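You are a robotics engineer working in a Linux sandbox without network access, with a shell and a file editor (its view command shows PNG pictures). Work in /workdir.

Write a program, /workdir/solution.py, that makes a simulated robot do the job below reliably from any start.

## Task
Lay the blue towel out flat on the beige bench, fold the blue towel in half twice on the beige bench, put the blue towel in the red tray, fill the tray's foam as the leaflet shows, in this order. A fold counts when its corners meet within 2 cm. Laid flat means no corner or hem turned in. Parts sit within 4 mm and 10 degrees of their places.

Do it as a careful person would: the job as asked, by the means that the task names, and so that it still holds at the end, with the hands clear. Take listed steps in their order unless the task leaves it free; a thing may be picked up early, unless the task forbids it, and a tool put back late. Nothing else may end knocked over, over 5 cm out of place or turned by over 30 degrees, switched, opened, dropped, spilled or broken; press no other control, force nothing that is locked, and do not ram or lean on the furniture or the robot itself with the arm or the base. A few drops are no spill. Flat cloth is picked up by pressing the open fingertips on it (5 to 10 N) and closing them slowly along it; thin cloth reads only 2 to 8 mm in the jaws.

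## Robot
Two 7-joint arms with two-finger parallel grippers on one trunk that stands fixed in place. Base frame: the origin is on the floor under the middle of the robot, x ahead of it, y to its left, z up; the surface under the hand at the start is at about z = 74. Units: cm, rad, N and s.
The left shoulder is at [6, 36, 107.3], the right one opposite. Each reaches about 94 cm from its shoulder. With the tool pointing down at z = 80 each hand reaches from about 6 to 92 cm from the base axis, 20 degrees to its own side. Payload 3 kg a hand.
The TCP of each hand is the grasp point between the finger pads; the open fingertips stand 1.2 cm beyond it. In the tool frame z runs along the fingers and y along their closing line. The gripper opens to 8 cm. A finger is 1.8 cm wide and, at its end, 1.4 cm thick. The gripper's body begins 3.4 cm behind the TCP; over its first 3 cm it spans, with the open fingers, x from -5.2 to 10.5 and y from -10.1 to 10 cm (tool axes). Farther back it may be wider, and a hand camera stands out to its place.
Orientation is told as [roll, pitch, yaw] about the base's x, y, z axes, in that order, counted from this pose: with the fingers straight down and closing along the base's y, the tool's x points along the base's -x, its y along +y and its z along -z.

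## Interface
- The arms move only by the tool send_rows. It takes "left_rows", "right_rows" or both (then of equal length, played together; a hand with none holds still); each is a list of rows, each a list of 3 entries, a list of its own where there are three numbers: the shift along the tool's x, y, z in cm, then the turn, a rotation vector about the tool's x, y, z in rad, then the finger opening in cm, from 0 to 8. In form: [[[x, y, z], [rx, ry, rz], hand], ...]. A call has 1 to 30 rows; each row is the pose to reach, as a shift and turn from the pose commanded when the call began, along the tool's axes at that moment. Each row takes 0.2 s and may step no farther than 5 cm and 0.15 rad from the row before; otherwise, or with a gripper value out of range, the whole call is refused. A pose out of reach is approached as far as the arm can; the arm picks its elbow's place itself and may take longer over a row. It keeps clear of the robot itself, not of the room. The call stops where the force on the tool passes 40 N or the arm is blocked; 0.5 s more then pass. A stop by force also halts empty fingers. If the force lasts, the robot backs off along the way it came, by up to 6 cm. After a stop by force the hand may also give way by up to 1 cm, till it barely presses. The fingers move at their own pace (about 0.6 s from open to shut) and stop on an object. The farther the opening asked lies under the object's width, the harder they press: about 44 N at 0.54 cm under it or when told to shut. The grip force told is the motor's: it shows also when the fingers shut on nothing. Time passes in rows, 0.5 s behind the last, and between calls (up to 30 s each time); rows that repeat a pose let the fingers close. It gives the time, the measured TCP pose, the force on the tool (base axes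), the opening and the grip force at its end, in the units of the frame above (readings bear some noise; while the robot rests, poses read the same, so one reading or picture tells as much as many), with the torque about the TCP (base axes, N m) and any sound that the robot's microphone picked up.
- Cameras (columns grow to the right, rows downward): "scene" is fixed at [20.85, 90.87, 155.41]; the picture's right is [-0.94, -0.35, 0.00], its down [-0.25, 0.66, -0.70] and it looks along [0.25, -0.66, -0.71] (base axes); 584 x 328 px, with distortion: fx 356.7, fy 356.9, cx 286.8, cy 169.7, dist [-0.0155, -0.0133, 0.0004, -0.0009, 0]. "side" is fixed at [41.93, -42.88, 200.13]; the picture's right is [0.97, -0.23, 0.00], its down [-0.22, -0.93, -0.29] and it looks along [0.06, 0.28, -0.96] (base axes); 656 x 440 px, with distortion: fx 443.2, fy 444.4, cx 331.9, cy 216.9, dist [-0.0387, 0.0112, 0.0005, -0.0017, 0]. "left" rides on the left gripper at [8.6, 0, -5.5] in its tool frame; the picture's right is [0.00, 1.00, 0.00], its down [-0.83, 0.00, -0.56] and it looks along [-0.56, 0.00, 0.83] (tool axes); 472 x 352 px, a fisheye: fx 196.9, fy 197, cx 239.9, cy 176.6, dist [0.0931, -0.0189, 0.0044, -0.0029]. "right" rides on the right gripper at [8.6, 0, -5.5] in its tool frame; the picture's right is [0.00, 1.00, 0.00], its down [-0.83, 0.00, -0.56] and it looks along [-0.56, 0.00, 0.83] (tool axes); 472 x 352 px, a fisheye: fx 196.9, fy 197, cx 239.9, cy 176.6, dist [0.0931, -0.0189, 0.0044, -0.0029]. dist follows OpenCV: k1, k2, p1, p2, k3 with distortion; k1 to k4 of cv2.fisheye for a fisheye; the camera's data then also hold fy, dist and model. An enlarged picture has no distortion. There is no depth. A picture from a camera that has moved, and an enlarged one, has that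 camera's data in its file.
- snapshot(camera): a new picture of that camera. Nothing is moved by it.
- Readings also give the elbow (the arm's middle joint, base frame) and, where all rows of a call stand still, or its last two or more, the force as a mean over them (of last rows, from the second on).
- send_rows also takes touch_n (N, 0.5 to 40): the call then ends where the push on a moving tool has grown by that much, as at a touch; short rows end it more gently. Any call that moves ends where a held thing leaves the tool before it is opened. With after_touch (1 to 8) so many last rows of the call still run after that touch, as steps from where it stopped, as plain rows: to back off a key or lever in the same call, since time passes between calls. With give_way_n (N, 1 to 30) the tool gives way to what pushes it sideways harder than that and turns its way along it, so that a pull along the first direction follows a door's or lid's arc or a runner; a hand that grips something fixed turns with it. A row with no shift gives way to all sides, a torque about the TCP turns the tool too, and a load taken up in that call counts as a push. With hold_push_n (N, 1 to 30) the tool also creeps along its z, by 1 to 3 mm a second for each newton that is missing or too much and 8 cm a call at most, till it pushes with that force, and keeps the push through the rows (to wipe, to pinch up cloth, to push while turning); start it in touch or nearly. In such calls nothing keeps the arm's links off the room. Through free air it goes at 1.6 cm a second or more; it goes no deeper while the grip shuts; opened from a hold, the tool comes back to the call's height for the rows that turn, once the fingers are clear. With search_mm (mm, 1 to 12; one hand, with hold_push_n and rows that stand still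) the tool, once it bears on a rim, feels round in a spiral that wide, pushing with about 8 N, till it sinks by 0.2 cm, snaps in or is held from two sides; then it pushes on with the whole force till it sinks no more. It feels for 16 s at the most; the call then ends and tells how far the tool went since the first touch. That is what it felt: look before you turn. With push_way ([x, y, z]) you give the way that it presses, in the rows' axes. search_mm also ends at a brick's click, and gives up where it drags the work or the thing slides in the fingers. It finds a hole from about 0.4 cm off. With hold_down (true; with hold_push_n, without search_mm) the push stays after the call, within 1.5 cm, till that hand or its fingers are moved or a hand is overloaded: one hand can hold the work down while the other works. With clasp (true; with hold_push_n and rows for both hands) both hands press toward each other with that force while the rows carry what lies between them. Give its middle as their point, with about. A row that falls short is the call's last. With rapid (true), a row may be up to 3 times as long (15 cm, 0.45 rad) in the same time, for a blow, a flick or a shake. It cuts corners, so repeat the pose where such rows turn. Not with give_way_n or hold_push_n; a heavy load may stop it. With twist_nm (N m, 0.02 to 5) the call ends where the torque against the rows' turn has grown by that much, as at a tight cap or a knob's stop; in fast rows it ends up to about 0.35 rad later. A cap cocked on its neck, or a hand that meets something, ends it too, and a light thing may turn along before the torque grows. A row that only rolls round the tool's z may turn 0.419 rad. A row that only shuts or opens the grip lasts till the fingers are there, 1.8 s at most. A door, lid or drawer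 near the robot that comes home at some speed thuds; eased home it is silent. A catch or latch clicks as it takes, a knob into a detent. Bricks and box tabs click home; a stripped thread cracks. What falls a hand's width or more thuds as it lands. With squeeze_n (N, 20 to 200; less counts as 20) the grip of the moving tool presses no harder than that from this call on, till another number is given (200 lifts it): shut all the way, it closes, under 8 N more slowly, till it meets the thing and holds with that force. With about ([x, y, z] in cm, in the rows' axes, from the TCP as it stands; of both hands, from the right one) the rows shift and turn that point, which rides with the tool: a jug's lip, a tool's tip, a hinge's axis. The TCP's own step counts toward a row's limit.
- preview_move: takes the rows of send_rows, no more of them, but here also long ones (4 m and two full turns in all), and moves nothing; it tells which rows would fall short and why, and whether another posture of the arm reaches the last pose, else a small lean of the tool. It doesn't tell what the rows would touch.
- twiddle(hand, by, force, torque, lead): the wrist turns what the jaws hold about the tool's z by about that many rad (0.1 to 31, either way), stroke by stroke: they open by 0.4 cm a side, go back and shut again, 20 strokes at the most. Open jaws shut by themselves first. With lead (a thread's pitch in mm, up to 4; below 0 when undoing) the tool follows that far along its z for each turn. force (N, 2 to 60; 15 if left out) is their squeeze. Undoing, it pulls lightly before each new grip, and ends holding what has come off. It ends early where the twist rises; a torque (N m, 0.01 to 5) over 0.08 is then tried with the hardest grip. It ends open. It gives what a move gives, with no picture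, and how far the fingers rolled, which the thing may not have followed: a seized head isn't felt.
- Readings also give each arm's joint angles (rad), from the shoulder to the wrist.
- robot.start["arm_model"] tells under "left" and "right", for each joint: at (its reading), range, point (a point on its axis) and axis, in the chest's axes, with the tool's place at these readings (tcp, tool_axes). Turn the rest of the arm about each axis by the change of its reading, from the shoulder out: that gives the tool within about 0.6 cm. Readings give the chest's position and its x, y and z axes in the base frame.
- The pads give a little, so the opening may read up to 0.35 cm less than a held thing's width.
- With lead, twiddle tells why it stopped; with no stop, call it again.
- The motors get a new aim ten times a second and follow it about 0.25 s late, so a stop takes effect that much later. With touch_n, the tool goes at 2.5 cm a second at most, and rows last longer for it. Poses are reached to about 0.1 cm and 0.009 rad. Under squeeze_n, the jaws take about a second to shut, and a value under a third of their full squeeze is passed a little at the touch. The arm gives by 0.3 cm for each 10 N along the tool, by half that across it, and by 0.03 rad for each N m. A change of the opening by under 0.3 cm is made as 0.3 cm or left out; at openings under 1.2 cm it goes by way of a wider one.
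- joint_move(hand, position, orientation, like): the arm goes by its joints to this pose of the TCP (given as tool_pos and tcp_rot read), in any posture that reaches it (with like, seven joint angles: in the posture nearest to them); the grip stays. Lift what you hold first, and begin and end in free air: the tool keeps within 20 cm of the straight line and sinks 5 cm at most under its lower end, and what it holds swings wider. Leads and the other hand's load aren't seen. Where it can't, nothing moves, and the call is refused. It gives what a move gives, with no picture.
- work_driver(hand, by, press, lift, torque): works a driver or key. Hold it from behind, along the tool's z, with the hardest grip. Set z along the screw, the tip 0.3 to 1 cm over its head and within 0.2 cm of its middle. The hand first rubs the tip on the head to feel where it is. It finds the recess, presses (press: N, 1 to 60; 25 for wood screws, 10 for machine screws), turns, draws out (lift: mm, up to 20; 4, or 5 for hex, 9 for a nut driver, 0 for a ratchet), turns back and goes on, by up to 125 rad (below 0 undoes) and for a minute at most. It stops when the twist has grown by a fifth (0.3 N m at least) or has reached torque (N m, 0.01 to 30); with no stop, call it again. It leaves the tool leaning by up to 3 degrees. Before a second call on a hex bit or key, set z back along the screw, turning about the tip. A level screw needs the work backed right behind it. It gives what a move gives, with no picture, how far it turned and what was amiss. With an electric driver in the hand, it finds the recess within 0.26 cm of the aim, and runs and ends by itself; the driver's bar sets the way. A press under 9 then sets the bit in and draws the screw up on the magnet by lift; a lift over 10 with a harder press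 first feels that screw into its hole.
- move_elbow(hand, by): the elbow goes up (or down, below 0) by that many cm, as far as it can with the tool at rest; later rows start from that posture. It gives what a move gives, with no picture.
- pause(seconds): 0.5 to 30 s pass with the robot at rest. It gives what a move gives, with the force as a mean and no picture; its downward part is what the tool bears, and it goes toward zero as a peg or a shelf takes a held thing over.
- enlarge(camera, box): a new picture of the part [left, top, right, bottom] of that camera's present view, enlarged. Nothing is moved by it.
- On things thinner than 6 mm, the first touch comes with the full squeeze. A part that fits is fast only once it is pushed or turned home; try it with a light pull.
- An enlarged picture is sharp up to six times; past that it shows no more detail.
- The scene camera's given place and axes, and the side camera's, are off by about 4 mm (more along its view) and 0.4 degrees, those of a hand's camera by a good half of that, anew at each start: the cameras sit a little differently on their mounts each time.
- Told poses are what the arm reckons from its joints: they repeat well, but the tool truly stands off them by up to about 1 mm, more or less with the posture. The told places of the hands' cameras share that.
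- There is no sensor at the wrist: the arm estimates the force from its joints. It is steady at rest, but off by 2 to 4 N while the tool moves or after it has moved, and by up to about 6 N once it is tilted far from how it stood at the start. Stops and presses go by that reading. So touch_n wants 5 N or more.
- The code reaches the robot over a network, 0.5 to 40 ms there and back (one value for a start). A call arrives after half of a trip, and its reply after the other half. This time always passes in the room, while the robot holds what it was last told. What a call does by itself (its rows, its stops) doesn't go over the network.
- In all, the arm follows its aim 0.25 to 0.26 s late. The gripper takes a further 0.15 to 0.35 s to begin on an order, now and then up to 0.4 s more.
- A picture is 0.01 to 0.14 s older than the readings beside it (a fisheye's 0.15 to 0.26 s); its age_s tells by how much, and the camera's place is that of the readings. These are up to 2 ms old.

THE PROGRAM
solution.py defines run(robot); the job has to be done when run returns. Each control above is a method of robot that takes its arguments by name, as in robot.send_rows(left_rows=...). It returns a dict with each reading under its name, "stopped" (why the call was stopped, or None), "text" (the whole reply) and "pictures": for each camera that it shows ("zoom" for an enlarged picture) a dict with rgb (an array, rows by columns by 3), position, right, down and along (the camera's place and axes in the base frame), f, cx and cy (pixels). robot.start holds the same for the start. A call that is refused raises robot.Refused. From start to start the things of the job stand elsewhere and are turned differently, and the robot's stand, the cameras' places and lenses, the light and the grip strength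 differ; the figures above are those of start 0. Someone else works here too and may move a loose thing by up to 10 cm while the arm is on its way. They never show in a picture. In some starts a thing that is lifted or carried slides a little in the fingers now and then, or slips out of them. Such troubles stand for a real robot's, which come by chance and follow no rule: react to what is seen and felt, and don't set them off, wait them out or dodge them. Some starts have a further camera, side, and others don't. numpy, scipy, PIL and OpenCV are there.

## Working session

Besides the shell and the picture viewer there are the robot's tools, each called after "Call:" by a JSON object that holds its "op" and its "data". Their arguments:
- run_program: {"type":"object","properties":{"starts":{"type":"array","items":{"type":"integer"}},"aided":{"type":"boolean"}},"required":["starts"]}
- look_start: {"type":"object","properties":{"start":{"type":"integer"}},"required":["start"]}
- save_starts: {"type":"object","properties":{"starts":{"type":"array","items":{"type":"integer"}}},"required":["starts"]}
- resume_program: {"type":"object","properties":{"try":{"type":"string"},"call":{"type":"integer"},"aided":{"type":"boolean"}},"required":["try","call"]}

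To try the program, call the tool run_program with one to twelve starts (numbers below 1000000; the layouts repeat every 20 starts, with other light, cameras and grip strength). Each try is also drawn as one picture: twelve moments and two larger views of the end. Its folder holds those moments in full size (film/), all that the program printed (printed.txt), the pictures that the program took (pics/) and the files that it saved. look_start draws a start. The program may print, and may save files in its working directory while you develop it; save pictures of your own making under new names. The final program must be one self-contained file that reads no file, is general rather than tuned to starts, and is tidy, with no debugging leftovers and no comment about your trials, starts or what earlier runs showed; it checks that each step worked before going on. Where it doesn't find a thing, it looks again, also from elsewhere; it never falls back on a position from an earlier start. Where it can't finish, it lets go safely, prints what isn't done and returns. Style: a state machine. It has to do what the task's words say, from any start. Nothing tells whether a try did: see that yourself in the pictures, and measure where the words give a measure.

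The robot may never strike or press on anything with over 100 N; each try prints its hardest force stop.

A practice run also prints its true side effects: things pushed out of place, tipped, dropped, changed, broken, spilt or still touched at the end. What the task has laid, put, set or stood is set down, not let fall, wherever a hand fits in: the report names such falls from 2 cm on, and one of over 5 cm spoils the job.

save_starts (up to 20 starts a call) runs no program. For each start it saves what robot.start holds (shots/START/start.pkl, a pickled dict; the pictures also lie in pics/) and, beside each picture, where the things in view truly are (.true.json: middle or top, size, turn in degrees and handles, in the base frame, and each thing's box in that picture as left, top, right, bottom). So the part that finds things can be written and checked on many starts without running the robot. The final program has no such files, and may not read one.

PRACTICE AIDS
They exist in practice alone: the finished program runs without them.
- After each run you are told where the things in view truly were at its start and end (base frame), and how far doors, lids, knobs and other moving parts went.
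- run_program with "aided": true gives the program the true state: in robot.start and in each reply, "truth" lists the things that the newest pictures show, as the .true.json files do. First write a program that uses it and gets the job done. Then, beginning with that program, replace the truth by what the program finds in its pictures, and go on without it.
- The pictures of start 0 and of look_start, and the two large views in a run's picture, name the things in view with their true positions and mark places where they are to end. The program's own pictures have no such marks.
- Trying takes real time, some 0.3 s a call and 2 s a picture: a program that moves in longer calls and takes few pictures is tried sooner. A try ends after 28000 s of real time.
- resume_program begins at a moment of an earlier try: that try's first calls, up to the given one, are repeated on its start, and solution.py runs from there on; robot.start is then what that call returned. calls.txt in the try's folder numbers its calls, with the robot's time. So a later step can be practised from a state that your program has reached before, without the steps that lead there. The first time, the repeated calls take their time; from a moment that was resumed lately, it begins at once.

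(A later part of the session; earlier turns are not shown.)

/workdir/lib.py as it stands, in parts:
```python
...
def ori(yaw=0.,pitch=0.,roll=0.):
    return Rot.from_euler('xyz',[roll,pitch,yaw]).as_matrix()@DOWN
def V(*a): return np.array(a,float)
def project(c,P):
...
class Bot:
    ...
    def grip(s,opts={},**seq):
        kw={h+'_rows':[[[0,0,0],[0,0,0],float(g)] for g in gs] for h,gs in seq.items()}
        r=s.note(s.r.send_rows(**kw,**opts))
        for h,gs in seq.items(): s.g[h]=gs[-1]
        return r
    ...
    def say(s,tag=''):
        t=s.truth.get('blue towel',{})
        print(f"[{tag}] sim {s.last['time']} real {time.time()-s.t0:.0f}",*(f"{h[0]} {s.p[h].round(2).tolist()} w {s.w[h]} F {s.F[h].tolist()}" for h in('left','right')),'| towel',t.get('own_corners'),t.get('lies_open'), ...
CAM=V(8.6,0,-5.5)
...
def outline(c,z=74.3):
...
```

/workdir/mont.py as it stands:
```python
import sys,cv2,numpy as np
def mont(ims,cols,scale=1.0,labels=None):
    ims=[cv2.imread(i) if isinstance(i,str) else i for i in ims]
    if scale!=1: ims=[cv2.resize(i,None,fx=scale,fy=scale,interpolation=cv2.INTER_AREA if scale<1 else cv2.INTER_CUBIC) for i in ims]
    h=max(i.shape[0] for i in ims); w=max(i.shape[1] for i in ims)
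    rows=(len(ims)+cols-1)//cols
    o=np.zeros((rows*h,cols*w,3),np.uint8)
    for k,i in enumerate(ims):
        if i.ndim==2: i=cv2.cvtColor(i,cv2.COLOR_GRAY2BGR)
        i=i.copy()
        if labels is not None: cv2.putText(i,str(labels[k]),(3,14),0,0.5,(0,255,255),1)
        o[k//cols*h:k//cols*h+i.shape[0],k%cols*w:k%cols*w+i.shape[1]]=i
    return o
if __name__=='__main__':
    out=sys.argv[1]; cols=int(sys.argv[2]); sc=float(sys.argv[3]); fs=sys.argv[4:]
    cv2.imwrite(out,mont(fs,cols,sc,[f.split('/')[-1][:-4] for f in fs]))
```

View /workdir/tmp/a.png

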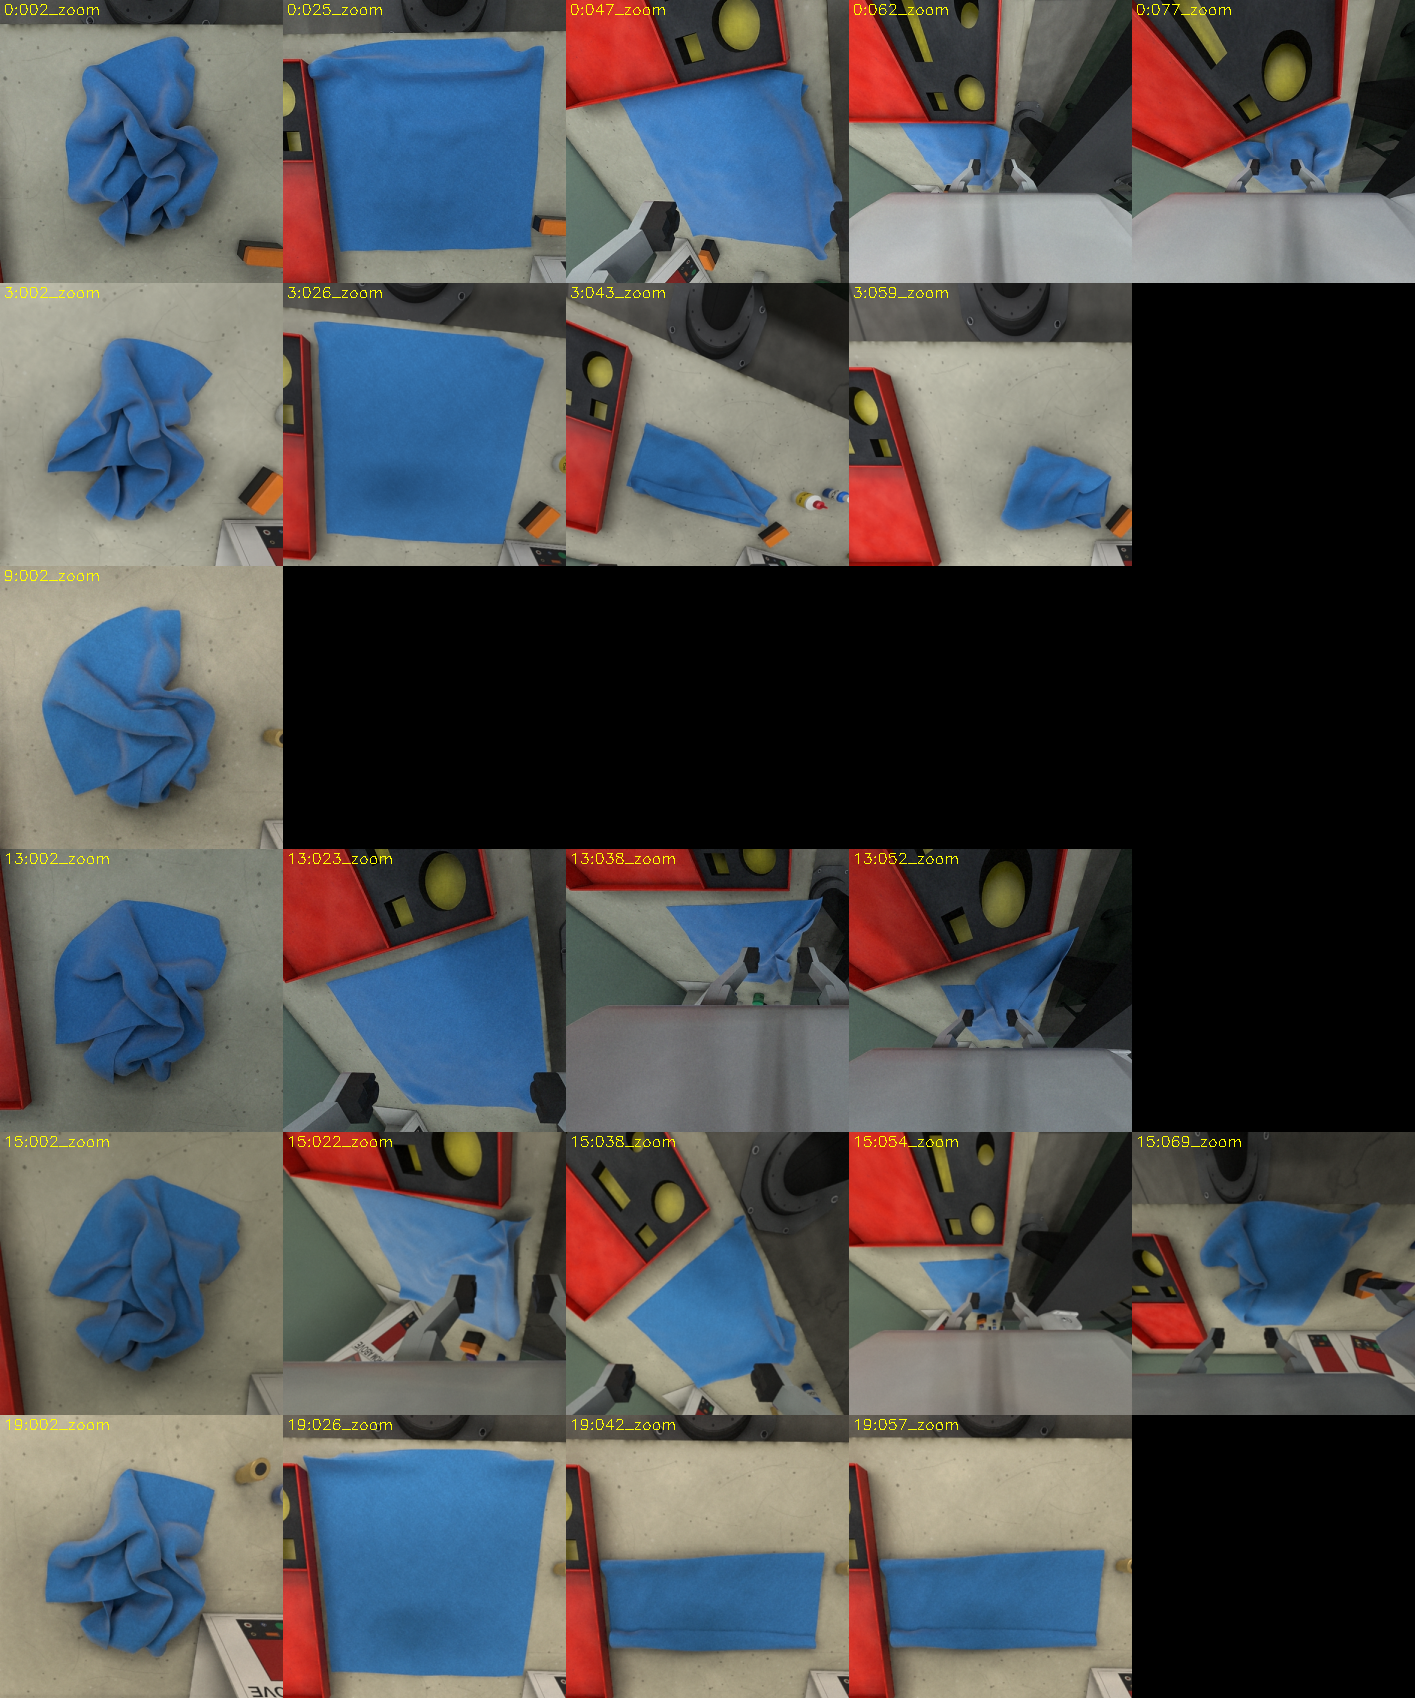

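```bash
cd /workdir; cat > kin.py <<'E'
import numpy as np
from scipy.spatial.transform import Rotation as Rot
class Arm:
    def __init__(s,m,chest):
        s.q0=np.array(m['at']); s.ax=np.array(m['axis']); s.ax/=np.linalg.norm(s.ax,axis=1)[:,None]; s.pt=np.array(m['point'])+chest; s.tcp=np.array(m['tcp'])+chest; s.R0=np.array(m['tool_axes']).T; s.rng=np.array(m['range'])
    def fk(s,q):
        R=np.eye(3); t=np.zeros(3); A=[];P=[]
        for a,p,M in zip(s.ax,s.pt,Rot.from_rotvec(s.ax*(q-s.q0)[:,None]).as_matrix()):
            A.append(R@a); P.append(R@p+t); t=t+R@(p-M@p); R=R@M
        p=R@s.tcp+t; A=np.array(A); P=np.array(P)
        return p,R@s.R0,np.vstack([np.cross(A,p-P).T/50,A.T]),P
    def ik(s,p,R,like,wt=np.array([1,1,2,1,2,1,.2])):
        q=np.array(like,float)
        for i in range(80):
            a,B,J,P=s.fk(q); e=np.r_[(p-a)/50,Rot.from_matrix(R@B.T).as_rotvec()]
            Ji=J.T@np.linalg.inv(J@J.T+1e-4*np.eye(6))
            d=Ji@e+(np.eye(7)-Ji@J)@((like-q)*wt)*(.2 if i<60 else 0)
            q=np.clip(q+d*min(1,.3/np.abs(d).max()),s.rng[:,0]+.1,s.rng[:,1]-.1)
        return q,np.linalg.norm(e)*50
E
python3 - <<'E'
import pickle,numpy as np
from lib import *
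from kin import Arm
A=pickle.load(open('data/truth.pkl','rb'))
for s,T in A.items():
    e=T['beige bench_top']['top'][0]-23.75; ty=T['red tray']['centre'][1]+11.5
    P=[(T[n]['centre'][1]-ty,T[n]['centre'][0]-e,n[:3]) for n in T if n in('grease tin','oil bottle','threadlock bottle','bit case','earplug case','air coupling')]
    print(s,'%.0f %.1f'%(e,ty),' '.join('%s(%.0f,%.0f)'%(n,x,y) for y,x,n in sorted(P)))
s=pickle.load(open('shots/0/start.pkl','rb'))
np.set_printoptions(precision=2,suppress=True)
arm=Arm(s['arm_model']['right'],np.array(s['chest position']))
for p in[(29,-18.5,75.3),(29,-10,75.3),(34,-25,75.3),(39,-25,75.3),(50,-25,75.3),(32,-32,78),(75,-10,76)]:
    az=np.arctan2(p[1]+36,p[0]-6)
    q,e=arm.ik(V(*p),ori(np.pi/2),np.array([az,.3,0,2.4,0,.5,az-np.pi/2])); J=arm.fk(q)[2]
    print(p,q,round(e,2),np.linalg.svd(J)[1].min().round(3))
E
```

```text
0 36 -22.5 bit(26,37) ear(16,46) gre(2,47) thr(21,53) oil(16,55) air(10,68)
1 36 -17.5 air(30,28) oil(6,36) ear(5,42) thr(22,45) gre(11,51) bit(5,69)
2 41 -12.5 oil(25,36) gre(6,40) air(18,40) thr(10,48) ear(17,51) bit(19,65)
3 46 -12.5 bit(26,39) oil(16,42) ear(1,47) thr(13,48) gre(14,64) air(26,64)
4 46 -17.5 gre(19,33) bit(23,42) ear(24,48) oil(5,49) air(17,55) thr(11,64)
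5 31 -22.5 oil(20,34) air(4,34) thr(26,38) ear(14,54) gre(26,62) bit(10,63)
6 31 -12.5 air(10,31) oil(7,38) gre(16,39) bit(23,47) thr(23,56) ear(6,56)
7 36 -22.5 air(18,32) bit(10,33) ear(28,38) oil(16,39) thr(18,47) gre(14,66)
8 26 -12.5 thr(41,29) ear(25,41) air(20,46) gre(16,56) bit(5,61) oil(17,69)
9 36 -22.5 air(22,37) bit(10,44) gre(22,48) thr(6,52) oil(12,52) ear(22,65)
10 36 -22.5 thr(19,39) gre(26,40) ear(24,47) bit(11,53) oil(8,62) air(2,66)
11 31 -27.5 thr(2,36) air(14,49) oil(3,49) gre(27,55) ear(12,56) bit(3,65)
12 41 -22.5 air(23,35) ear(15,38) oil(24,44) bit(14,45) thr(23,54) gre(13,63)
13 36 -27.5 thr(26,49) gre(14,50) oil(6,60) ear(26,61) bit(14,62) air(6,66)
14 36 -17.5 ear(23,38) oil(5,43) thr(20,49) bit(4,50) gre(16,58) air(13,67)
15 36 -7.5 bit(11,39) ear(12,47) thr(4,47) air(15,54) oil(15,61) gre(17,68)
16 41 -12.5 air(18,35) gre(6,35) bit(22,46) thr(24,57) ear(8,57) oil(17,57)
17 26 -12.5 air(7,27) thr(13,40) ear(8,44) oil(8,53) gre(23,56) bit(10,62)
18 26 -7.5 ear(21,32) thr(16,37) oil(6,40) gre(14,48) bit(12,58) air(29,64)
19 41 -17.5 air(15,37) thr(17,42) bit(26,48) ear(17,57) gre(25,63) oil(13,68)
(29, -18.5, 75.3) [ 0.65  0.29  0.    2.94 -0.   -0.13 -0.92] 3.59 0.176
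(29, -10, 75.3) [ 0.85  0.33  0.    2.82  0.   -0.01 -0.72] 0.0 0.193
(34, -25, 75.3) [ 0.37  0.3   0.    2.94 -0.   -0.11 -1.2 ] 0.98 0.182
(39, -25, 75.3) [ 0.32  0.33  0.    2.82  0.   -0.01 -1.25] 0.0 0.193
(50, -25, 75.3) [ 0.24  0.45  0.    2.5   0.    0.19 -1.33] 0.0 0.278
(32, -32, 78) [ 0.15  0.07  0.    2.94  0.   -0.04 -1.42] 13.74 0.042
(75, -10, 76) [ 0.36  1.02  0.    1.3   0.    0.82 -1.21] 0.0 0.213
```

```bash
cd /workdir; cat > t_corner.py <<'E'
import pickle,numpy as np,cv2
from lib import *
from mont import mont
def bends(P,k):
    a=P-np.roll(P,k,0); b=np.roll(P,-k,0)-P
    return np.arctan2(a[:,0]*b[:,1]-a[:,1]*b[:,0],(a*b).sum(1))
def hems(P):
    N=len(P); t=bends(P,5); T=bends(P,12)
    cs=[i for i in range(N) if t[i]>.55 and t[i]==t[np.arange(i-6,i+7)%N].max()]
    out=[]
    for i in cs:
        for j in cs:
            n=(j-i)%N
            if not 110<n<190: continue
            k=np.arange(i+8,i+n-7)%N
            rough=np.maximum(-t[k]-.2,0).sum()*.2+np.maximum(t[k]-.6,0).sum()*.2
            sc=min(T[i],1.5)+min(T[j],1.5)+.5*(min(t[i],1.3)+min(t[j],1.3))-abs(n*.2-31.5)*.25-rough*1.5
            out.append((sc,i,j,n*.2,rough))
    return sorted(out,reverse=True),cs
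if __name__=='__main__':
  ims=[]
  for s in range(20):
    d=pickle.load(open(f'data/survey{s}.pkl','rb')); c=d['towel']; P=outline(c); H,cs=hems(P)
    im=c['rgb'][...,::-1].copy(); pr=lambda p:tuple(project(c,[p[0],p[1],p[2] if len(p)>2 else 74.3]).astype(int).tolist())
    C=np.array(d['truth']['blue towel']['own_corners'])
    for k,q in enumerate(C): cv2.putText(im,str(k),pr(q),0,.7,(0,255,255),2); cv2.circle(im,pr(q),3,(0,255,255),-1)
    for i in cs: cv2.circle(im,pr(P[i]),4,(255,255,255),1)
    sc,i,j,L,r=H[0]
    for k in(i,j): cv2.circle(im,pr(P[k]),9,(0,0,255),2)
    print(s,'sc %.2f L %.1f r %.2f'%(sc,L,r),'2nd %.2f'%(H[1][0] if len(H)>1 else -9),'err',np.linalg.norm(P[i]-C[3,:2]).round(1),np.linalg.norm(P[j]-C[2,:2]).round(1),'chord %.0f'%np.linalg.norm(P[i]-P[j]))
    ims.append(im)
  cv2.imwrite('tmp/a.png',mont(ims,5,.75,list(range(20))))
E
python3 t_corner.py
```

```text
0 sc 1.57 L 29.0 r 0.57 2nd -0.10 err 0.3 0.8 chord 23
1 sc 3.85 L 33.0 r 0.00 2nd 0.40 err 0.2 0.4 chord 26
2 sc 3.87 L 32.6 r 0.00 2nd -1.96 err 0.2 0.5 chord 24
3 sc -0.86 L 28.4 r 2.76 2nd -1.74 err 6.6 13.2 chord 12
4 sc 2.78 L 32.2 r 0.17 2nd -1.29 err 0.9 0.4 chord 25
5 sc 3.41 L 33.4 r 0.01 2nd -0.97 err 0.4 0.3 chord 24
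6 sc 3.91 L 32.2 r 0.05 2nd -0.79 err 0.5 0.3 chord 24
7 sc 3.35 L 31.0 r 0.01 2nd 2.27 err 2.1 0.6 chord 25
8 sc 2.48 L 34.2 r 0.19 2nd -2.13 err 1.8 0.2 chord 24
9 sc 3.33 L 33.8 r 0.16 2nd -1.68 err 0.4 0.1 chord 26
10 sc 2.93 L 31.0 r 0.06 2nd 2.90 err 1.6 0.4 chord 24
11 sc 2.32 L 32.8 r 1.07 2nd 0.27 err 0.6 0.3 chord 24
12 sc 2.65 L 33.8 r 0.18 2nd 2.11 err 2.3 0.3 chord 22
13 sc 3.35 L 32.4 r 0.00 2nd 1.66 err 1.8 0.0 chord 25
14 sc 3.72 L 33.4 r 0.00 2nd -2.56 err 0.2 0.3 chord 24
15 sc 3.39 L 30.8 r 0.05 2nd 2.17 err 1.5 0.4 chord 25
16 sc 3.27 L 33.0 r 0.00 2nd 1.03 err 0.1 0.1 chord 25
17 sc 3.52 L 32.8 r 0.00 2nd 0.83 err 0.2 0.7 chord 25
18 sc 3.44 L 31.4 r 0.00 2nd 2.29 err 1.7 0.2 chord 24
19 sc 2.46 L 33.0 r 0.84 2nd 0.15 err 0.5 0.6 chord 25
```

View /workdir/tmp/a.png

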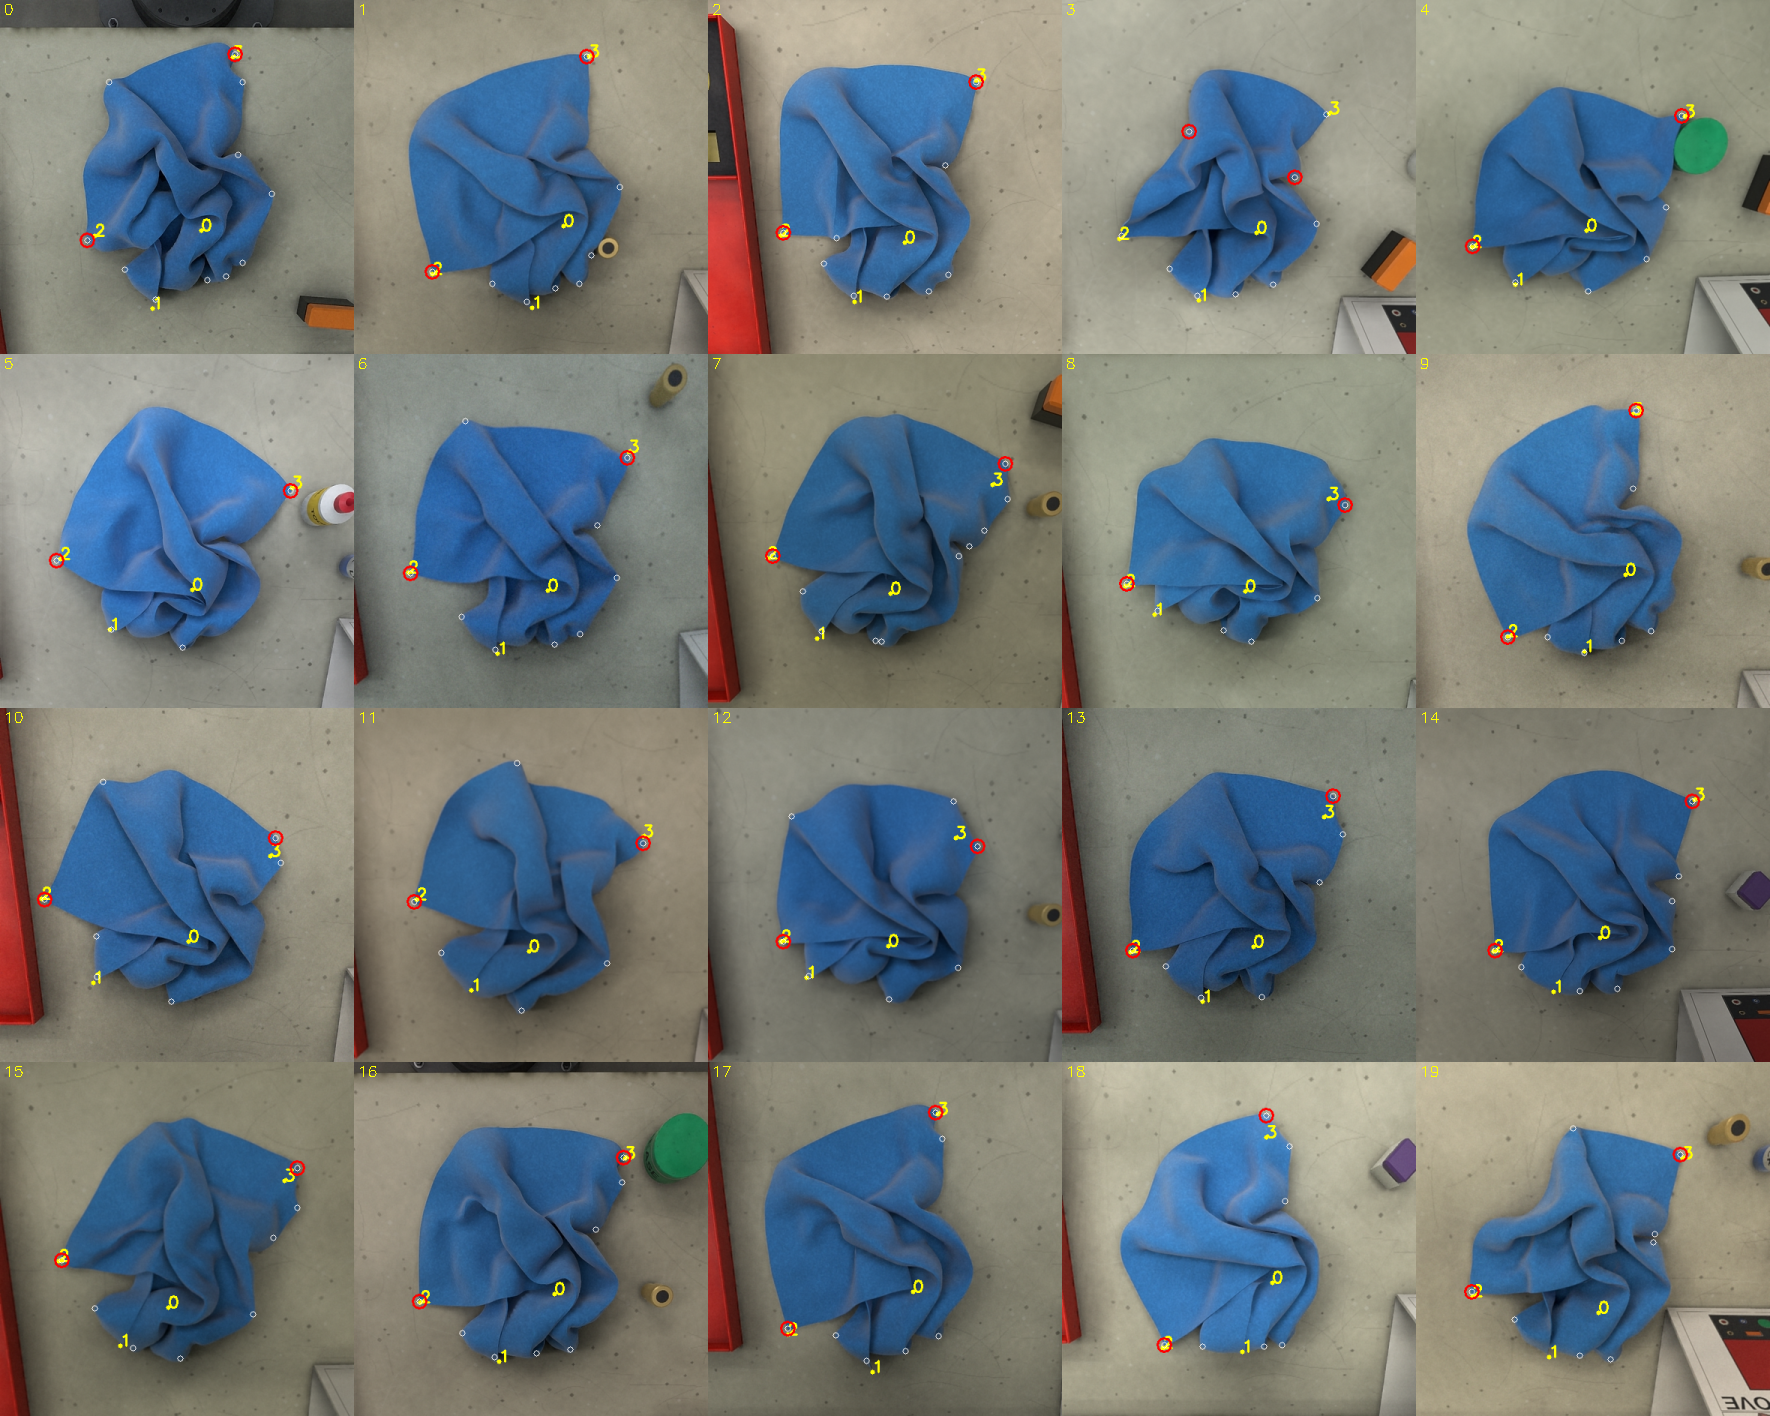

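```bash
cd /workdir; cat > core.py <<'E'
import cv2
import numpy as np
from scipy.ndimage import gaussian_filter1d
from scipy.spatial.transform import Rotation

HANDS = ("left", "right")
SIGN = {"left": 1.0, "right": -1.0}
SHOULDER = {"left": np.array([6.0, 36.0, 107.3]), "right": np.array([6.0, -36.0, 107.3])}
DOWN = np.diag([-1.0, 1.0, -1.0])
BENCH_Z = 74.0


class Setback(Exception):
    """A step did not come off; the state machine decides how to go on."""


def vec(*values):
    return np.array(values, float)


def norm(v):
    return np.linalg.norm(v, axis=-1)


def unit(v):
    return np.asarray(v, float) / (norm(v)[..., None] + 1e-12)


def perp(v):
    return vec(-v[1], v[0])


def heading(v):
    return float(np.arctan2(v[1], v[0]))


def towards(angle):
    return vec(np.cos(angle), np.sin(angle))


def wrap(angle, period=2 * np.pi):
    return (angle + period / 2) % period - period / 2


def frame(yaw, lean=(0.0, 0.0)):
    """Tool axes: fingers down, turned by yaw, then leant by a level rotation vector."""
    turn = Rotation.from_rotvec([lean[0], lean[1], 0]) * Rotation.from_rotvec([0, 0, yaw])
    return turn.as_matrix() @ DOWN


def way(xy=None, z=None, yaw=None, lean=None, grip=None):
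    """A waypoint [x, y, z, yaw, lean x, lean y, opening]; what is left out stays as it is."""
    blank = (np.nan, np.nan)
    parts = (*(blank if xy is None else xy[:2]), z, yaw, *(blank if lean is None else lean), grip)
    return np.array([np.nan if v is None else v for v in parts], float)


def project(cam, points):
    """Pixels of base-frame points in a picture."""
    d = np.asarray(points, float) - cam["position"]
    x, y, z = d @ cam["right"], d @ cam["down"], d @ cam["along"]
    k = cam.get("dist")
    if cam.get("model") == "fisheye":
        r = np.hypot(x, y) + 1e-9
        t = np.arctan2(r, z)
        scale = t * np.polyval([k[3], k[2], k[1], k[0], 1], t * t) / r
        u, v = x * scale, y * scale
    else:
        z = np.maximum(z, 1e-3)
        u, v = x / z, y / z
        if k is not None:
            r2 = np.minimum(u * u + v * v, 2.0)
            s = np.polyval([k[4], k[1], k[0], 1], r2)
            u, v = (u * s + 2 * k[2] * u * v + k[3] * (r2 + 2 * u * u),
                    v * s + k[2] * (r2 + 2 * v * v) + 2 * k[3] * u * v)
    return np.stack([cam["f"] * u + cam["cx"], cam.get("fy", cam["f"]) * v + cam["cy"]], -1)


class TopView:
    """A picture redrawn as a map of a level plane: columns run along x, rows along y."""

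    def __init__(self, cam, centre, half, z=BENCH_Z, res=0.1):
        half = np.broadcast_to(half, 2)
        self.origin, self.res = np.asarray(centre[:2], float) - half, res
        self.x, self.y = np.meshgrid(*(o + np.arange(0, 2 * h, res) for o, h in zip(self.origin, half)))
        uv = project(cam, np.stack([self.x, self.y, np.full_like(self.x, z)], -1)).astype(np.float32)
        rows, cols = cam["rgb"].shape[:2]
        self.seen = (uv[..., 0] > 0) & (uv[..., 0] < cols - 1) & (uv[..., 1] > 0) & (uv[..., 1] < rows - 1)
        smooth = cv2.GaussianBlur(cam["rgb"].astype(np.float32), (0, 0), 0.8)
        self.rgb = cv2.remap(smooth, uv[..., 0], uv[..., 1], cv2.INTER_LINEAR)

    def place(self, pixels):
        return self.origin + np.asarray(pixels, float) * self.res


class Rig:
    """The two arms, moved through waypoints in the base frame."""

    def __init__(self, robot):
        self.robot = robot
        self.pos, self.axes, self.pose, self.width, self.force, self.joints = {}, {}, {}, {}, {}, {}
        self.grip = {h: min(8.0, round(robot.start[h + "_gripper_width"], 1)) for h in HANDS}
        self.take(robot.start)
        self.mount = {}
        for h in HANDS:
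            cam, back = dict(robot.start["pictures"][h]), self.axes[h].T
            cam["position"] = back @ (cam["position"] - self.pos[h])
            cam.update({k: back @ cam[k] for k in ("right", "down", "along")})
            self.mount[h] = cam

    def take(self, reply):
        self.reply = reply
        for h in HANDS:
            self.pos[h] = vec(*reply[h + "_tool_pos"])
            self.axes[h] = Rotation.from_euler("xyz", reply[h + "_tcp_rot"]).as_matrix() @ DOWN
            self.width[h] = reply[h + "_gripper_width"]
            self.force[h] = vec(*reply.get(h + "_mean force", reply[h + "_ft_force"]))
            self.joints[h] = vec(*reply[h + "_joint angles"])
            along = self.axes[h][:, 2]
            lean = unit(vec(along[1], -along[0])) * np.arccos(np.clip(-along[2], -1, 1))
            yaw = heading((frame(0, lean) @ DOWN).T @ self.axes[h] @ DOWN[:, 0] )
            rough = self.bearing(h, self.pos[h]) + SIGN[h] * self.joints[h][6]
            self.pose[h] = vec(*self.pos[h], rough + wrap(yaw - rough), *lean, self.grip[h])
        return reply

    @staticmethod
    def bearing(hand, xy):
        return heading(np.asarray(xy)[:2] - SHOULDER[hand][:2])

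    def move(self, step=4.5, turn=0.145, hold=0, options=None, **paths):
        """Runs the hands through their waypoints, together; tells whether they got to the last."""
        paths = {h: list(np.atleast_2d(w)) for h, w in paths.items()}
        now = {h: self.pose[h] for h in paths}
        rows = {h: [] for h in paths}
        for i in range(max(map(len, paths.values()))):
            aim = {h: w[min(i, len(w) - 1)] for h, w in paths.items()}
            aim = {h: np.where(np.isnan(aim[h]), now[h], aim[h]) for h in paths}
            count = 1
            for h in paths:
                d = aim[h] - now[h]
                count = max(count, norm(d[:3]) / step, np.hypot(d[3], norm(d[4:6])) / turn + 0.05)
            for h in paths:
                line = np.linspace(now[h], aim[h], int(np.ceil(count)) + 1)[1:]
                line[:, 6] = aim[h][6]
                rows[h].extend(line)
            now = aim
        for h in paths:
            rows[h] += [now[h]] * hold
        for first in range(0, len(rows[h]), 30):
            part = {h: rows[h][first:first + 30] for h in paths}
            reply = self.robot.send_rows(**{h + "_rows": self.relative(h, part[h]) for h in paths}, **(options or {}))
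            self.grip.update({h: part[h][-1][6] for h in paths})
            self.take(reply)
            if reply["stopped"] or any(not self.near(h, part[h][-1]) for h in paths):
                return False
        return True

    def near(self, hand, pose):
        return norm(self.pos[hand] - pose[:3]) < 0.8 and norm(self.pose[hand][3:6] - pose[3:6]) < 0.06

    def relative(self, hand, poses):
        back = self.axes[hand].T
        return [[(back @ (p[:3] - self.pos[hand])).tolist(),
                 Rotation.from_matrix(back @ frame(p[3], p[4:6])).as_rotvec().tolist(), float(p[6])] for p in poses]

    def fingers(self, options=None, **openings):
        """Rows that only work the grippers."""
        rows = {h + "_rows": [[[0, 0, 0], [0, 0, 0], float(g)] for g in np.atleast_1d(gs)] for h, gs in openings.items()}
        reply = self.robot.send_rows(**rows, **(options or {}))
        self.grip.update({h: float(np.atleast_1d(gs)[-1]) for h, gs in openings.items()})
        return self.take(reply)

    def camera(self, hand):
        cam, axes = dict(self.mount[hand]), self.axes[hand]
        cam["position"] = self.pos[hand] + axes @ cam["position"]
        cam.update({k: axes @ cam[k] for k in ("right", "down", "along")})
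        return cam

    def shoot(self, hand, centre, half, z=BENCH_Z):
        """An enlarged picture of a patch of a level plane, from a hand's camera."""
        hx, hy = np.broadcast_to(half, 2)
        patch = [[centre[0] + i * hx, centre[1] + j * hy, z] for i in (-1, 0, 1) for j in (-1, 0, 1)]
        cam = self.camera(hand)
        uv, size = project(cam, patch), np.array(cam["rgb"].shape[1::-1])
        low = np.clip(uv.min(0), 0, size - 20)
        high = np.clip(uv.max(0), low + 20, size)
        return self.robot.enlarge(camera=hand, box=[int(v) for v in (*low, *high)])["pictures"]["zoom"]

    def overhead(self, hand, xy, height, pitch=0.3):
        """The waypoint that puts a hand's camera over xy."""
        p = vec(xy[0], xy[1], height) - frame(0, (0, pitch)) @ self.mount[hand]["position"]
        return way(p, p[2], 0, (0, pitch))


def blueness(rgb):
    return (rgb[..., 2] - rgb[..., 0]) / (rgb[..., 2] + rgb[..., 0] + 10)


def outline(view):
    """The rim of the largest blue patch, anticlockwise, in steps of 0.2 cm."""
    mask = ((blueness(view.rgb) > 0.2) & view.seen).astype(np.uint8)
    rims = cv2.findContours(mask, cv2.RETR_EXTERNAL, cv2.CHAIN_APPROX_NONE)[0]
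    if not rims or max(map(cv2.contourArea, rims)) * view.res ** 2 < 8:
        return None
    rim = view.place(max(rims, key=cv2.contourArea)[:, 0])
    if cv2.contourArea(rim.astype(np.float32), True) < 0:
        rim = rim[::-1]
    rim = gaussian_filter1d(rim, 1.5, axis=0, mode="wrap")
    rim = np.vstack([rim, rim[:1]])
    run = np.r_[0, np.cumsum(norm(np.diff(rim, axis=0)))]
    even = np.arange(0, run[-1], 0.2)
    return np.stack([np.interp(even, run, rim[:, k]) for k in (0, 1)], 1)


def bends(rim, span):
    a, b = rim - np.roll(rim, span, 0), np.roll(rim, -span, 0) - rim
    return np.arctan2(a[:, 0] * b[:, 1] - a[:, 1] * b[:, 0], (a * b).sum(1))


def tips(rim):
    sharp = bends(rim, 5)
    return [i for i in range(len(rim)) if sharp[i] > 0.5 and sharp[i] == sharp.take(range(i - 6, i + 7), mode="wrap").max()]


def hems(rim):
    """Stretches of the rim that may be a whole hem, best first: (score, first index, last index)."""
    sharp, wide = bends(rim, 5), bends(rim, 12)
    found = []
    for i in tips(rim):
        for j in tips(rim):
            count = (j - i) % len(rim)
            if 110 < count < 190:
                between = sharp.take(range(i + 8, i + count - 7), mode="wrap")
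                rough = (np.maximum(-between - 0.2, 0) + np.maximum(between - 0.6, 0)).sum()
                score = sum(min(wide[k], 1.5) + 0.5 * min(sharp[k], 1.3) for k in (i, j))
                found.append((score - 0.2 * abs(count * 0.2 - 32) - 0.2 * rough, i, j))
    return sorted(found, reverse=True)
E
cat > dev.py <<'E'
import sys,os,time,pickle
import numpy as np
class Spy:
    """logs every call"""
    def __init__(s,robot):
        s._r=robot; s.start=robot.start; s.Refused=robot.Refused; s.truth={}; s.n=0; s.t0=time.time(); s.t=0
        s.f=open('calls.log','w',buffering=1); s._see(robot.start)
        s.no=int(os.getcwd().split('start')[-1].split('_')[0])
        s.T=pickle.load(open('/workdir/data/truth.pkl','rb'))[s.no%20]
        s.edge=s.T['beige bench_top']['top'][0]-23.75; s.ty=s.T['red tray']['centre'][1]+11.5; s.o=np.array([s.edge,s.ty,74])
        sys.stdout=open('log.txt','w',buffering=1)
    def _see(s,r):
        for t in r.get('truth',[]): s.truth[t['name']+('_top' if 'top' in t else '')]=t
    def __getattr__(s,name):
        fn=getattr(s._r,name)
        def call(**kw):
            r=fn(**kw); s._see(r); s.n+=1
            o=' '.join(f'{k}={v}' for k,v in kw.items() if not k.endswith('rows'))
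            hs=[h for h in('left','right') if h+'_rows' in kw or kw.get('hand')==h]
            l=f"{s.n} {name} {o}"
            if 'left_tool_pos' in r:
                s.t=r['time']; l+=f" t{r['time']}"
                for h in hs: l+=f" |{h[0]}{len(kw.get(h+'_rows',[]))} {r[h+'_tool_pos']} {np.round(r[h+'_tcp_rot'],2).tolist()} w{r[h+'_gripper_width']} F{r[h+'_ft_force']} q{np.round(r[h+'_joint angles'],1).tolist()}"
            known=('tool_pos','tcp_rot','ft_force','torque:','gripper_width','grip_force','joint angles','elbow:','joints allow','chest ','time:','mean force')
            ex=[x for x in r['text'].split('\n') if x.strip() and not any(k in x for k in known)] if name not in('snapshot','enlarge') else []
            if ex:
                l+=' !! '+' / '.join(ex)
                if name!='preview_move': print(f'  !!{s.n}',' / '.join(ex)[:200])
            s.f.write(l.replace(', ',',')+'\n')
            return r
        return call
    def tw(s,tag):
        t=s.truth.get('blue towel')
        if t: print(f"[{tag}] #{s.n} t{s.t:.0f}/{time.time()-s.t0:.0f}",' '.join('(%.1f %.1f %.1f)'%tuple(np.array(c)-s.o) for c in t.get('own_corners')),t.get('lies_open'),'top %.1f'%(t.get('top_z')-74))
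        else: print(f"[{tag}] #{s.n} t{s.t:.0f}/{time.time()-s.t0:.0f}")
    def own(s): return np.array(s.truth['blue towel']['own_corners'])[:,:2]
    def keep(s,name,obj): pickle.dump((obj,s.truth),open(name+'.pkl','wb'))
E
python3 - <<'E'
import pickle,numpy as np
from core import *
for s in range(20):
    d=pickle.load(open(f'data/survey{s}.pkl','rb')); c=d['towel']; C=np.array(d['truth']['blue towel']['own_corners'])
    P=outline(TopView(c,d['truth']['blue towel']['centre'],20,74.3)); H=hems(P); sc,i,j=H[0]
    print(s,'%.1f %.1f'%(sc,H[1][0] if len(H)>1 else -9),norm(P[i]-C[3,:2]).round(1),norm(P[j]-C[2,:2]).round(1),end=' | ')
print({k:v for k,v in c.items() if k!='rgb'})
st=pickle.load(open('shots/0/start.pkl','rb'))
class R: start=st
r=Rig(R); print(r.pose,{k:v for k,v in r.mount['left'].items() if k!='rgb'})
for yaw,lean in((1,(.2,.3)),(-2.,(0,.4))):
    M=frame(yaw,lean); st['left_tcp_rot']=Rotation.from_matrix(M@DOWN).as_euler('xyz').tolist(); r.take(st); print(r.pose['left'])
E
```

```text
0 1.8 0.8 0.2 0.8 | 1 4.0 1.4 0.3 0.4 | 2 4.0 -0.4 0.2 0.5 | 3 0.8 -0.1 6.6 13.2 | 4 3.0 0.1 0.8 0.4 | 5 3.6 0.3 0.3 0.3 | 6 4.1 0.2 0.6 0.3 | 7 3.3 3.0 2.1 0.6 | 8 2.9 2.3 1.8 0.2 | 9 3.7 0.2 0.4 0.1 | 10 3.1 2.9 1.3 0.5 | 11 3.1 1.3 0.5 0.3 | 12 3.1 2.2 2.3 0.2 | 13 3.5 2.1 1.8 0.2 | 14 3.9 -0.8 0.3 0.3 | 15 3.3 2.6 1.5 0.5 | 16 3.3 1.7 0.2 0.1 | 17 3.7 1.5 0.2 0.7 | 18 3.4 2.6 1.7 0.2 | 19 3.1 0.9 0.5 0.6 | {'position': array([ 61.28,   3.09, 112.17]), 'right': array([9.0e-04, 1.0e+00, 1.4e-03]), 'down': array([ 0.9352, -0.0013,  0.3542]), 'along': array([ 0.3542,  0.001 , -0.9352]), 'f': 478.5, 'cx': 169.8, 'cy': 358.4, 'age_s': 0.24}
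{'left': array([ 6.42900000e+01,  1.99500000e+01,  1.02710000e+02,  1.11022302e-16,
        0.00000000e+00, -0.00000000e+00,  8.00000000e+00]), 'right': array([ 5.204e+01, -1.795e+01,  9.910e+01, -2.000e-03,  0.000e+00,
       -0.000e+00,  8.000e+00])} {'position': array([ 8.59, -0.06, -5.49]), 'right': array([1.e-03, 1.e+00, 4.e-04]), 'down': array([-0.8279,  0.0009, -0.5609]), 'along': array([-5.609e-01,  2.000e-04,  8.279e-01]), 'f': 196.9, 'cx': 239.9, 'cy': 176.6, 'fy': 197.0, 'dist': array([ 0.0931, -0.0189,  0.0044, -0.0029]), 'model': 'fisheye', 'age_s': 0.194}
[ 64.29  19.95 102.71   1.     0.2    0.3    8.  ]
[ 6.42900000e+01  1.99500000e+01  1.02710000e+02 -2.00000000e+00
 -1.99568442e-16  4.00000000e-01  8.00000000e+00]
```

```bash
cd /workdir; python3 - <<'E'
import pickle,numpy as np
from core import *
s=3
d=pickle.load(open(f'data/survey{s}.pkl','rb')); c=d['towel']; C=np.array(d['truth']['blue towel']['own_corners'])
P=outline(TopView(c,d['truth']['blue towel']['centre'],20,74.3)); print(len(P),hems(P))
print([(i,round(bends(P,5)[i],2),round(bends(P,12)[i],2)) for i in tips(P)],[norm(P-c[:2]).argmin() for c in C])
E
```

```text
433 [(np.float64(0.8257054317286454), 227, 367), (np.float64(-0.11408826502411129), 367, 88), (np.float64(-0.5047831938298142), 262, 0), (np.float64(-0.6018420018153883), 367, 64), (np.float64(-1.1417455086133166), 0, 141), (np.float64(-1.3889264776926158), 141, 262), (np.float64(-1.4575597324759344), 64, 227), (np.float64(-1.4591511501625183), 367, 111), (np.float64(-1.5391806988034462), 88, 227), (np.float64(-1.6582969097912708), 0, 111), (np.float64(-1.9316229109421164), 64, 184), (np.float64(-2.378250669035639), 111, 227), (np.float64(-2.4321634995498576), 141, 328), (np.float64(-2.4850844583001086), 184, 328), (np.float64(-2.6642700198966676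), 111, 262), (np.float64(-2.8932356081711066), 184, 367), (np.float64(-2.945200049664478), 88, 262), (np.float64(-3.0736605397633587), 0, 184), (np.float64(-4.9748740502921365), 328, 64)]
[(0, np.float64(1.72), np.float64(2.03)), (64, np.float64(0.94), np.float64(1.16)), (88, np.float64(1.3), np.float64(0.71)), (111, np.float64(0.64), np.float64(1.08)), (141, np.float64(1.12), np.float64(1.46)), (184, np.float64(0.61), np.float64(0.88)), (227, np.float64(1.36), np.float64(1.21)), (262, np.float64(1.37), np.float64(1.51)), (328, np.float64(0.52), np.float64(0.94)), (367, np.float64(2.56), np.float64(1.62))] [np.int64(126), np.int64(88), np.int64(0), np.int64(262)]
```

```bash
cd /workdir; cat > solution.py <<'E'
import sys
sys.path.insert(0,'/workdir')
from core import *
from dev import Spy
L=33.2
# closing line's angle from the hem toward the inside; centre (along hem, inward); opening
STY={'side':(0.,(2.4,1.3),3.4),'perp':(np.pi/2,(1.6,1.7),3.6),'anti':(-np.pi/4,(2.0,2.0),3.2)}
VAR=[dict(lay='side',f='side',t0=0,t1=0,z=76.6,f2='perp'),dict(lay='side',f='side',t0=0,t1=.45,z=76.6,f2='par'),dict(lay='perp',f='perp',t0=0,t1=0,z=79,f2='perp'),
     dict(lay='perp',f='side',t0=0,t1=.3,z=78.5,f2='par'),dict(lay='anti',f='anti',t0=0,t1=0,z=76.8,f2='perp'),dict(lay='anti',f='side',t0=-.4,t1=.5,z=76.6,f2='par')]
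def run(robot):
    r=Spy(robot); b=Rig(r); v=VAR[r.no//20%6]; print(v)
    edge,ty=r.edge,r.ty; yc=ty+17.2
    def view(c,half=19,z=116,tag=''):
        up=lambda h:way(z=max(90,b.pos[h][2]))
        b.move(hold=1,left=[up('left'),way((max(46,edge+10),yc+30),108,0,(0,0),8)],right=[up('right'),b.overhead('right',(c[0]-2,c[1]),z)])
        s=b.shoot('right',c,half); r.tw(tag); r.keep(tag,s); return outline(TopView(s,c,half+3,74.3))
    def corner(P,i,s):
        N=len(P); h=unit(P[(i+s*22)%N]-P[(i+s*3)%N]); return P[i],h,perp(h)*s
    def plan(hand,c,h,n,sty):
        a,(u,w),g=STY[sty]; line=h*np.cos(a)+n*np.sin(a)
        yaw=heading(n)+SIGN[hand]*(-a if sty!='anti' else -a)
        return c+h*u+n*w,yaw,line,g
    def pinch(T,lean=(0,0),hover=True):
        b.move(**{h:[way(p,max(84,b.pos[h][2]-16),y,lean,g),way(z=77)] for h,(p,y,l,g) in T.items()})
        b.move(step=.8,hold=1,**{h:way(z=75.15+abs(lean[1])*.5) for h in T})
        print('   pressed',[(round(b.pos[h][2],2),b.force[h][2]) for h in T],end='')
        b.move(hold=3,options=dict(hold_push_n=8),**{h:[way(p+l*g/2*k/6,grip=g*(1-k/6)) for k in range(1,7)] for h,(p,y,l,g) in T.items()})
        print(' shut',[(b.width[h],round(b.pos[h][2],2)) for h in T],end='')
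        if max(b.width[h] for h in T)>.5: b.fingers(**{h:0 for h in T}); print(' again',[b.width[h] for h in T],end='')
        b.move(step=1.5,**{h:way(z=78.5) for h in T}); print(' lifted',[b.width[h] for h in T])
    def two(x,z,W,yaws=None,t=0.):
        return {h:way((x,yc+SIGN[h]*W/2),z,yaws[h] if yaws else None,(0,t)) for h in HANDS}
    def path(*ws,**k): return b.move(left=[w['left'] for w in ws],right=[w['right'] for w in ws],**k)
    def stretch(x,z,W,t=0.):
        path(two(x,z,W,t=t),hold=2); f0=b.force['right'][1]-b.force['left'][1]
        for k in range(8):
            W+=.6; path(two(x,z,W,t=t),hold=1); f=b.force['right'][1]-b.force['left'][1]-f0
            if f>4.5: break
        print('   W %.1f f %.1f'%(W,f)); return W-.6
    # spread
    c=r.truth['blue towel']['centre']; P=view(c,16,112,'heap'); sc,i,j=hems(P)[0]
    cl,cr=corner(P,i,1),corner(P,j,-1); sty=v['lay']; a=STY[sty][0]
    Tr=plan('right',*cr,sty); Tl=plan('left',*cl,sty)
    pinch({'right':Tr}); d=unit(cr[0]-cl[0])
    b.move(right=way(cl[0]+d*27,82,heading(perp(d))+a+2*np.pi*0))
    p,y,l,g=Tl; b.move(hold=1,left=[way(p,95,y,(0,0),g),way(z=85)])
    s=b.shoot('left',cl[0],6); Q=outline(TopView(s,cl[0],5.5,74.3)); k=min(tips(Q),key=lambda k:norm(Q[k]-cl[0])); print('moved',Q[k]-cl[0])
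    Tl=plan('left',*corner(Q,k,1),sty); pinch({'left':Tl})
    yaws={h:-SIGN[h]*a for h in HANDS}
    b.move(**{h:way(z=88) for h in HANDS}); path(two(edge+24,109,23,yaws)); r.snapshot(camera='scene'); r.tw('hang')
    W=stretch(edge+24,109,24 if sty!='perp' else 26.4)
    path(two(edge+37,106,W),hold=3)
    xe=edge+(4.4 if sty=='perp' else 2.5 if sty=='side' else 2.8)
    path(two(edge+35,103,W),two(edge+29,99,W),two(xe+5,79,W),two(xe,76.4,W),step=2.5)
    g=STY[sty][2]; line={h:vec(np.sin(a),-SIGN[h]*np.cos(a)) for h in HANDS}
    b.move(step=.6,**{h:way(z=75.3) for h in HANDS}); r.snapshot(camera='left'); r.tw('laid')
    b.move(hold=2,**{h:[way(b.pos[h][:2]-line[h]*g/2*k/5,75.3,grip=g*k/5) for k in range(1,6)] for h in HANDS})
    mid=vec(edge+17,yc); P=view(mid,tag='flat')
    # fold 1
    C=r.own(); N=len(P); i,j=[int(norm(P-C[k]).argmin()) for k in(3,2)]; sty=v['f']
    pinch({'left':plan('left',*corner(P,i,1),sty),'right':plan('right',*corner(P,j,-1),sty)},(0,v['t0']))
    W=b.pos['left'][1]-b.pos['right'][1]; yc+=1; print('W',W)
    path(two(edge+3,82,W-.6,t=v['t0']/2),step=2.5); W=stretch(edge+3,82,W-1.2,t=v['t0']/2)
    path(two(edge+3.5,92,W,t=v['t1']/2),step=2.5,hold=1)
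    r.keep('mid',(r.snapshot(camera='left')['pictures'],r.snapshot(camera='right')['pictures'])); r.tw('up')
    C=r.own(); off={'side':1.0,'anti':1.3,'perp':3.0}[sty]+max(0,v['z']-77)*.3; xl,xr=C[0][0]-off,C[1][0]-off; yc=(C[0][1]+C[1][1])/2; xf=(xl+xr)/2; R=L/2-off
    ws=[two(xf-R+R*np.cos(a)*.97,75.4+(R-1.3)*np.sin(a),W,t=v['t1']) for a in np.radians([70,50,32,18])]
    e=two(xf,v['z'],W,t=v['t1']); e['left'][0]=xl; e['right'][0]=xr
    path(*ws,e,step=2.5); b.shoot('left',b.pos['left'],6); r.tw('down')
    b.move(hold=2,**{h:[way(b.pos[h][:2]+vec(0,SIGN[h]*(sty=='side')*k*.4),grip=k*1.1) for k in range(1,5)] for h in HANDS})
    b.move(**{h:way(b.pos[h][:2]+vec(1,0),81) for h in HANDS})
    P=view(vec(edge+16,yc),z=112,tag='fold1'); print('strip',P.min(0)-r.o[:2],P.max(0)-r.o[:2])
    # fold 2
    xm=(P[:,0].min()+P[:,0].max())/2; near=P[np.abs(P[:,0]-xm)<1.5]; y0,y1=near[:,1].min(),near[:,1].max()
    if v['f2']=='perp': T=(vec(xm,y0+2.4),0.,vec(0,1),4.4); off=3.8
    else: T=(vec(xm,y0+1.5),np.pi/2,vec(0,0),4.); off=1.2
    pinch({'right':T}); R=(y1-y0)/2-off; ym=(y0+y1)/2; t1=0 if v['f2']=='perp' else -.5
    b.move(step=2.5,right=[way((xm,ym-R*np.cos(a)),75.8+(R-1)*np.sin(a)) for a in np.radians([25,45,70,90])]); r.snapshot(camera='right'); r.tw('up2')
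    b.move(step=2.5,right=[way((xm,ym-R*np.cos(a)),75.8+(R-1)*np.sin(a),lean=(t1,0)) for a in np.radians([110,135,155])]+[way((xm,ym+R),78)]); r.snapshot(camera='right'); r.tw('down2')
    b.fingers(right=6)
    P=view(vec(xm,ym+8),13,105,tag='fold2')
E
```

```text
(no output)
```

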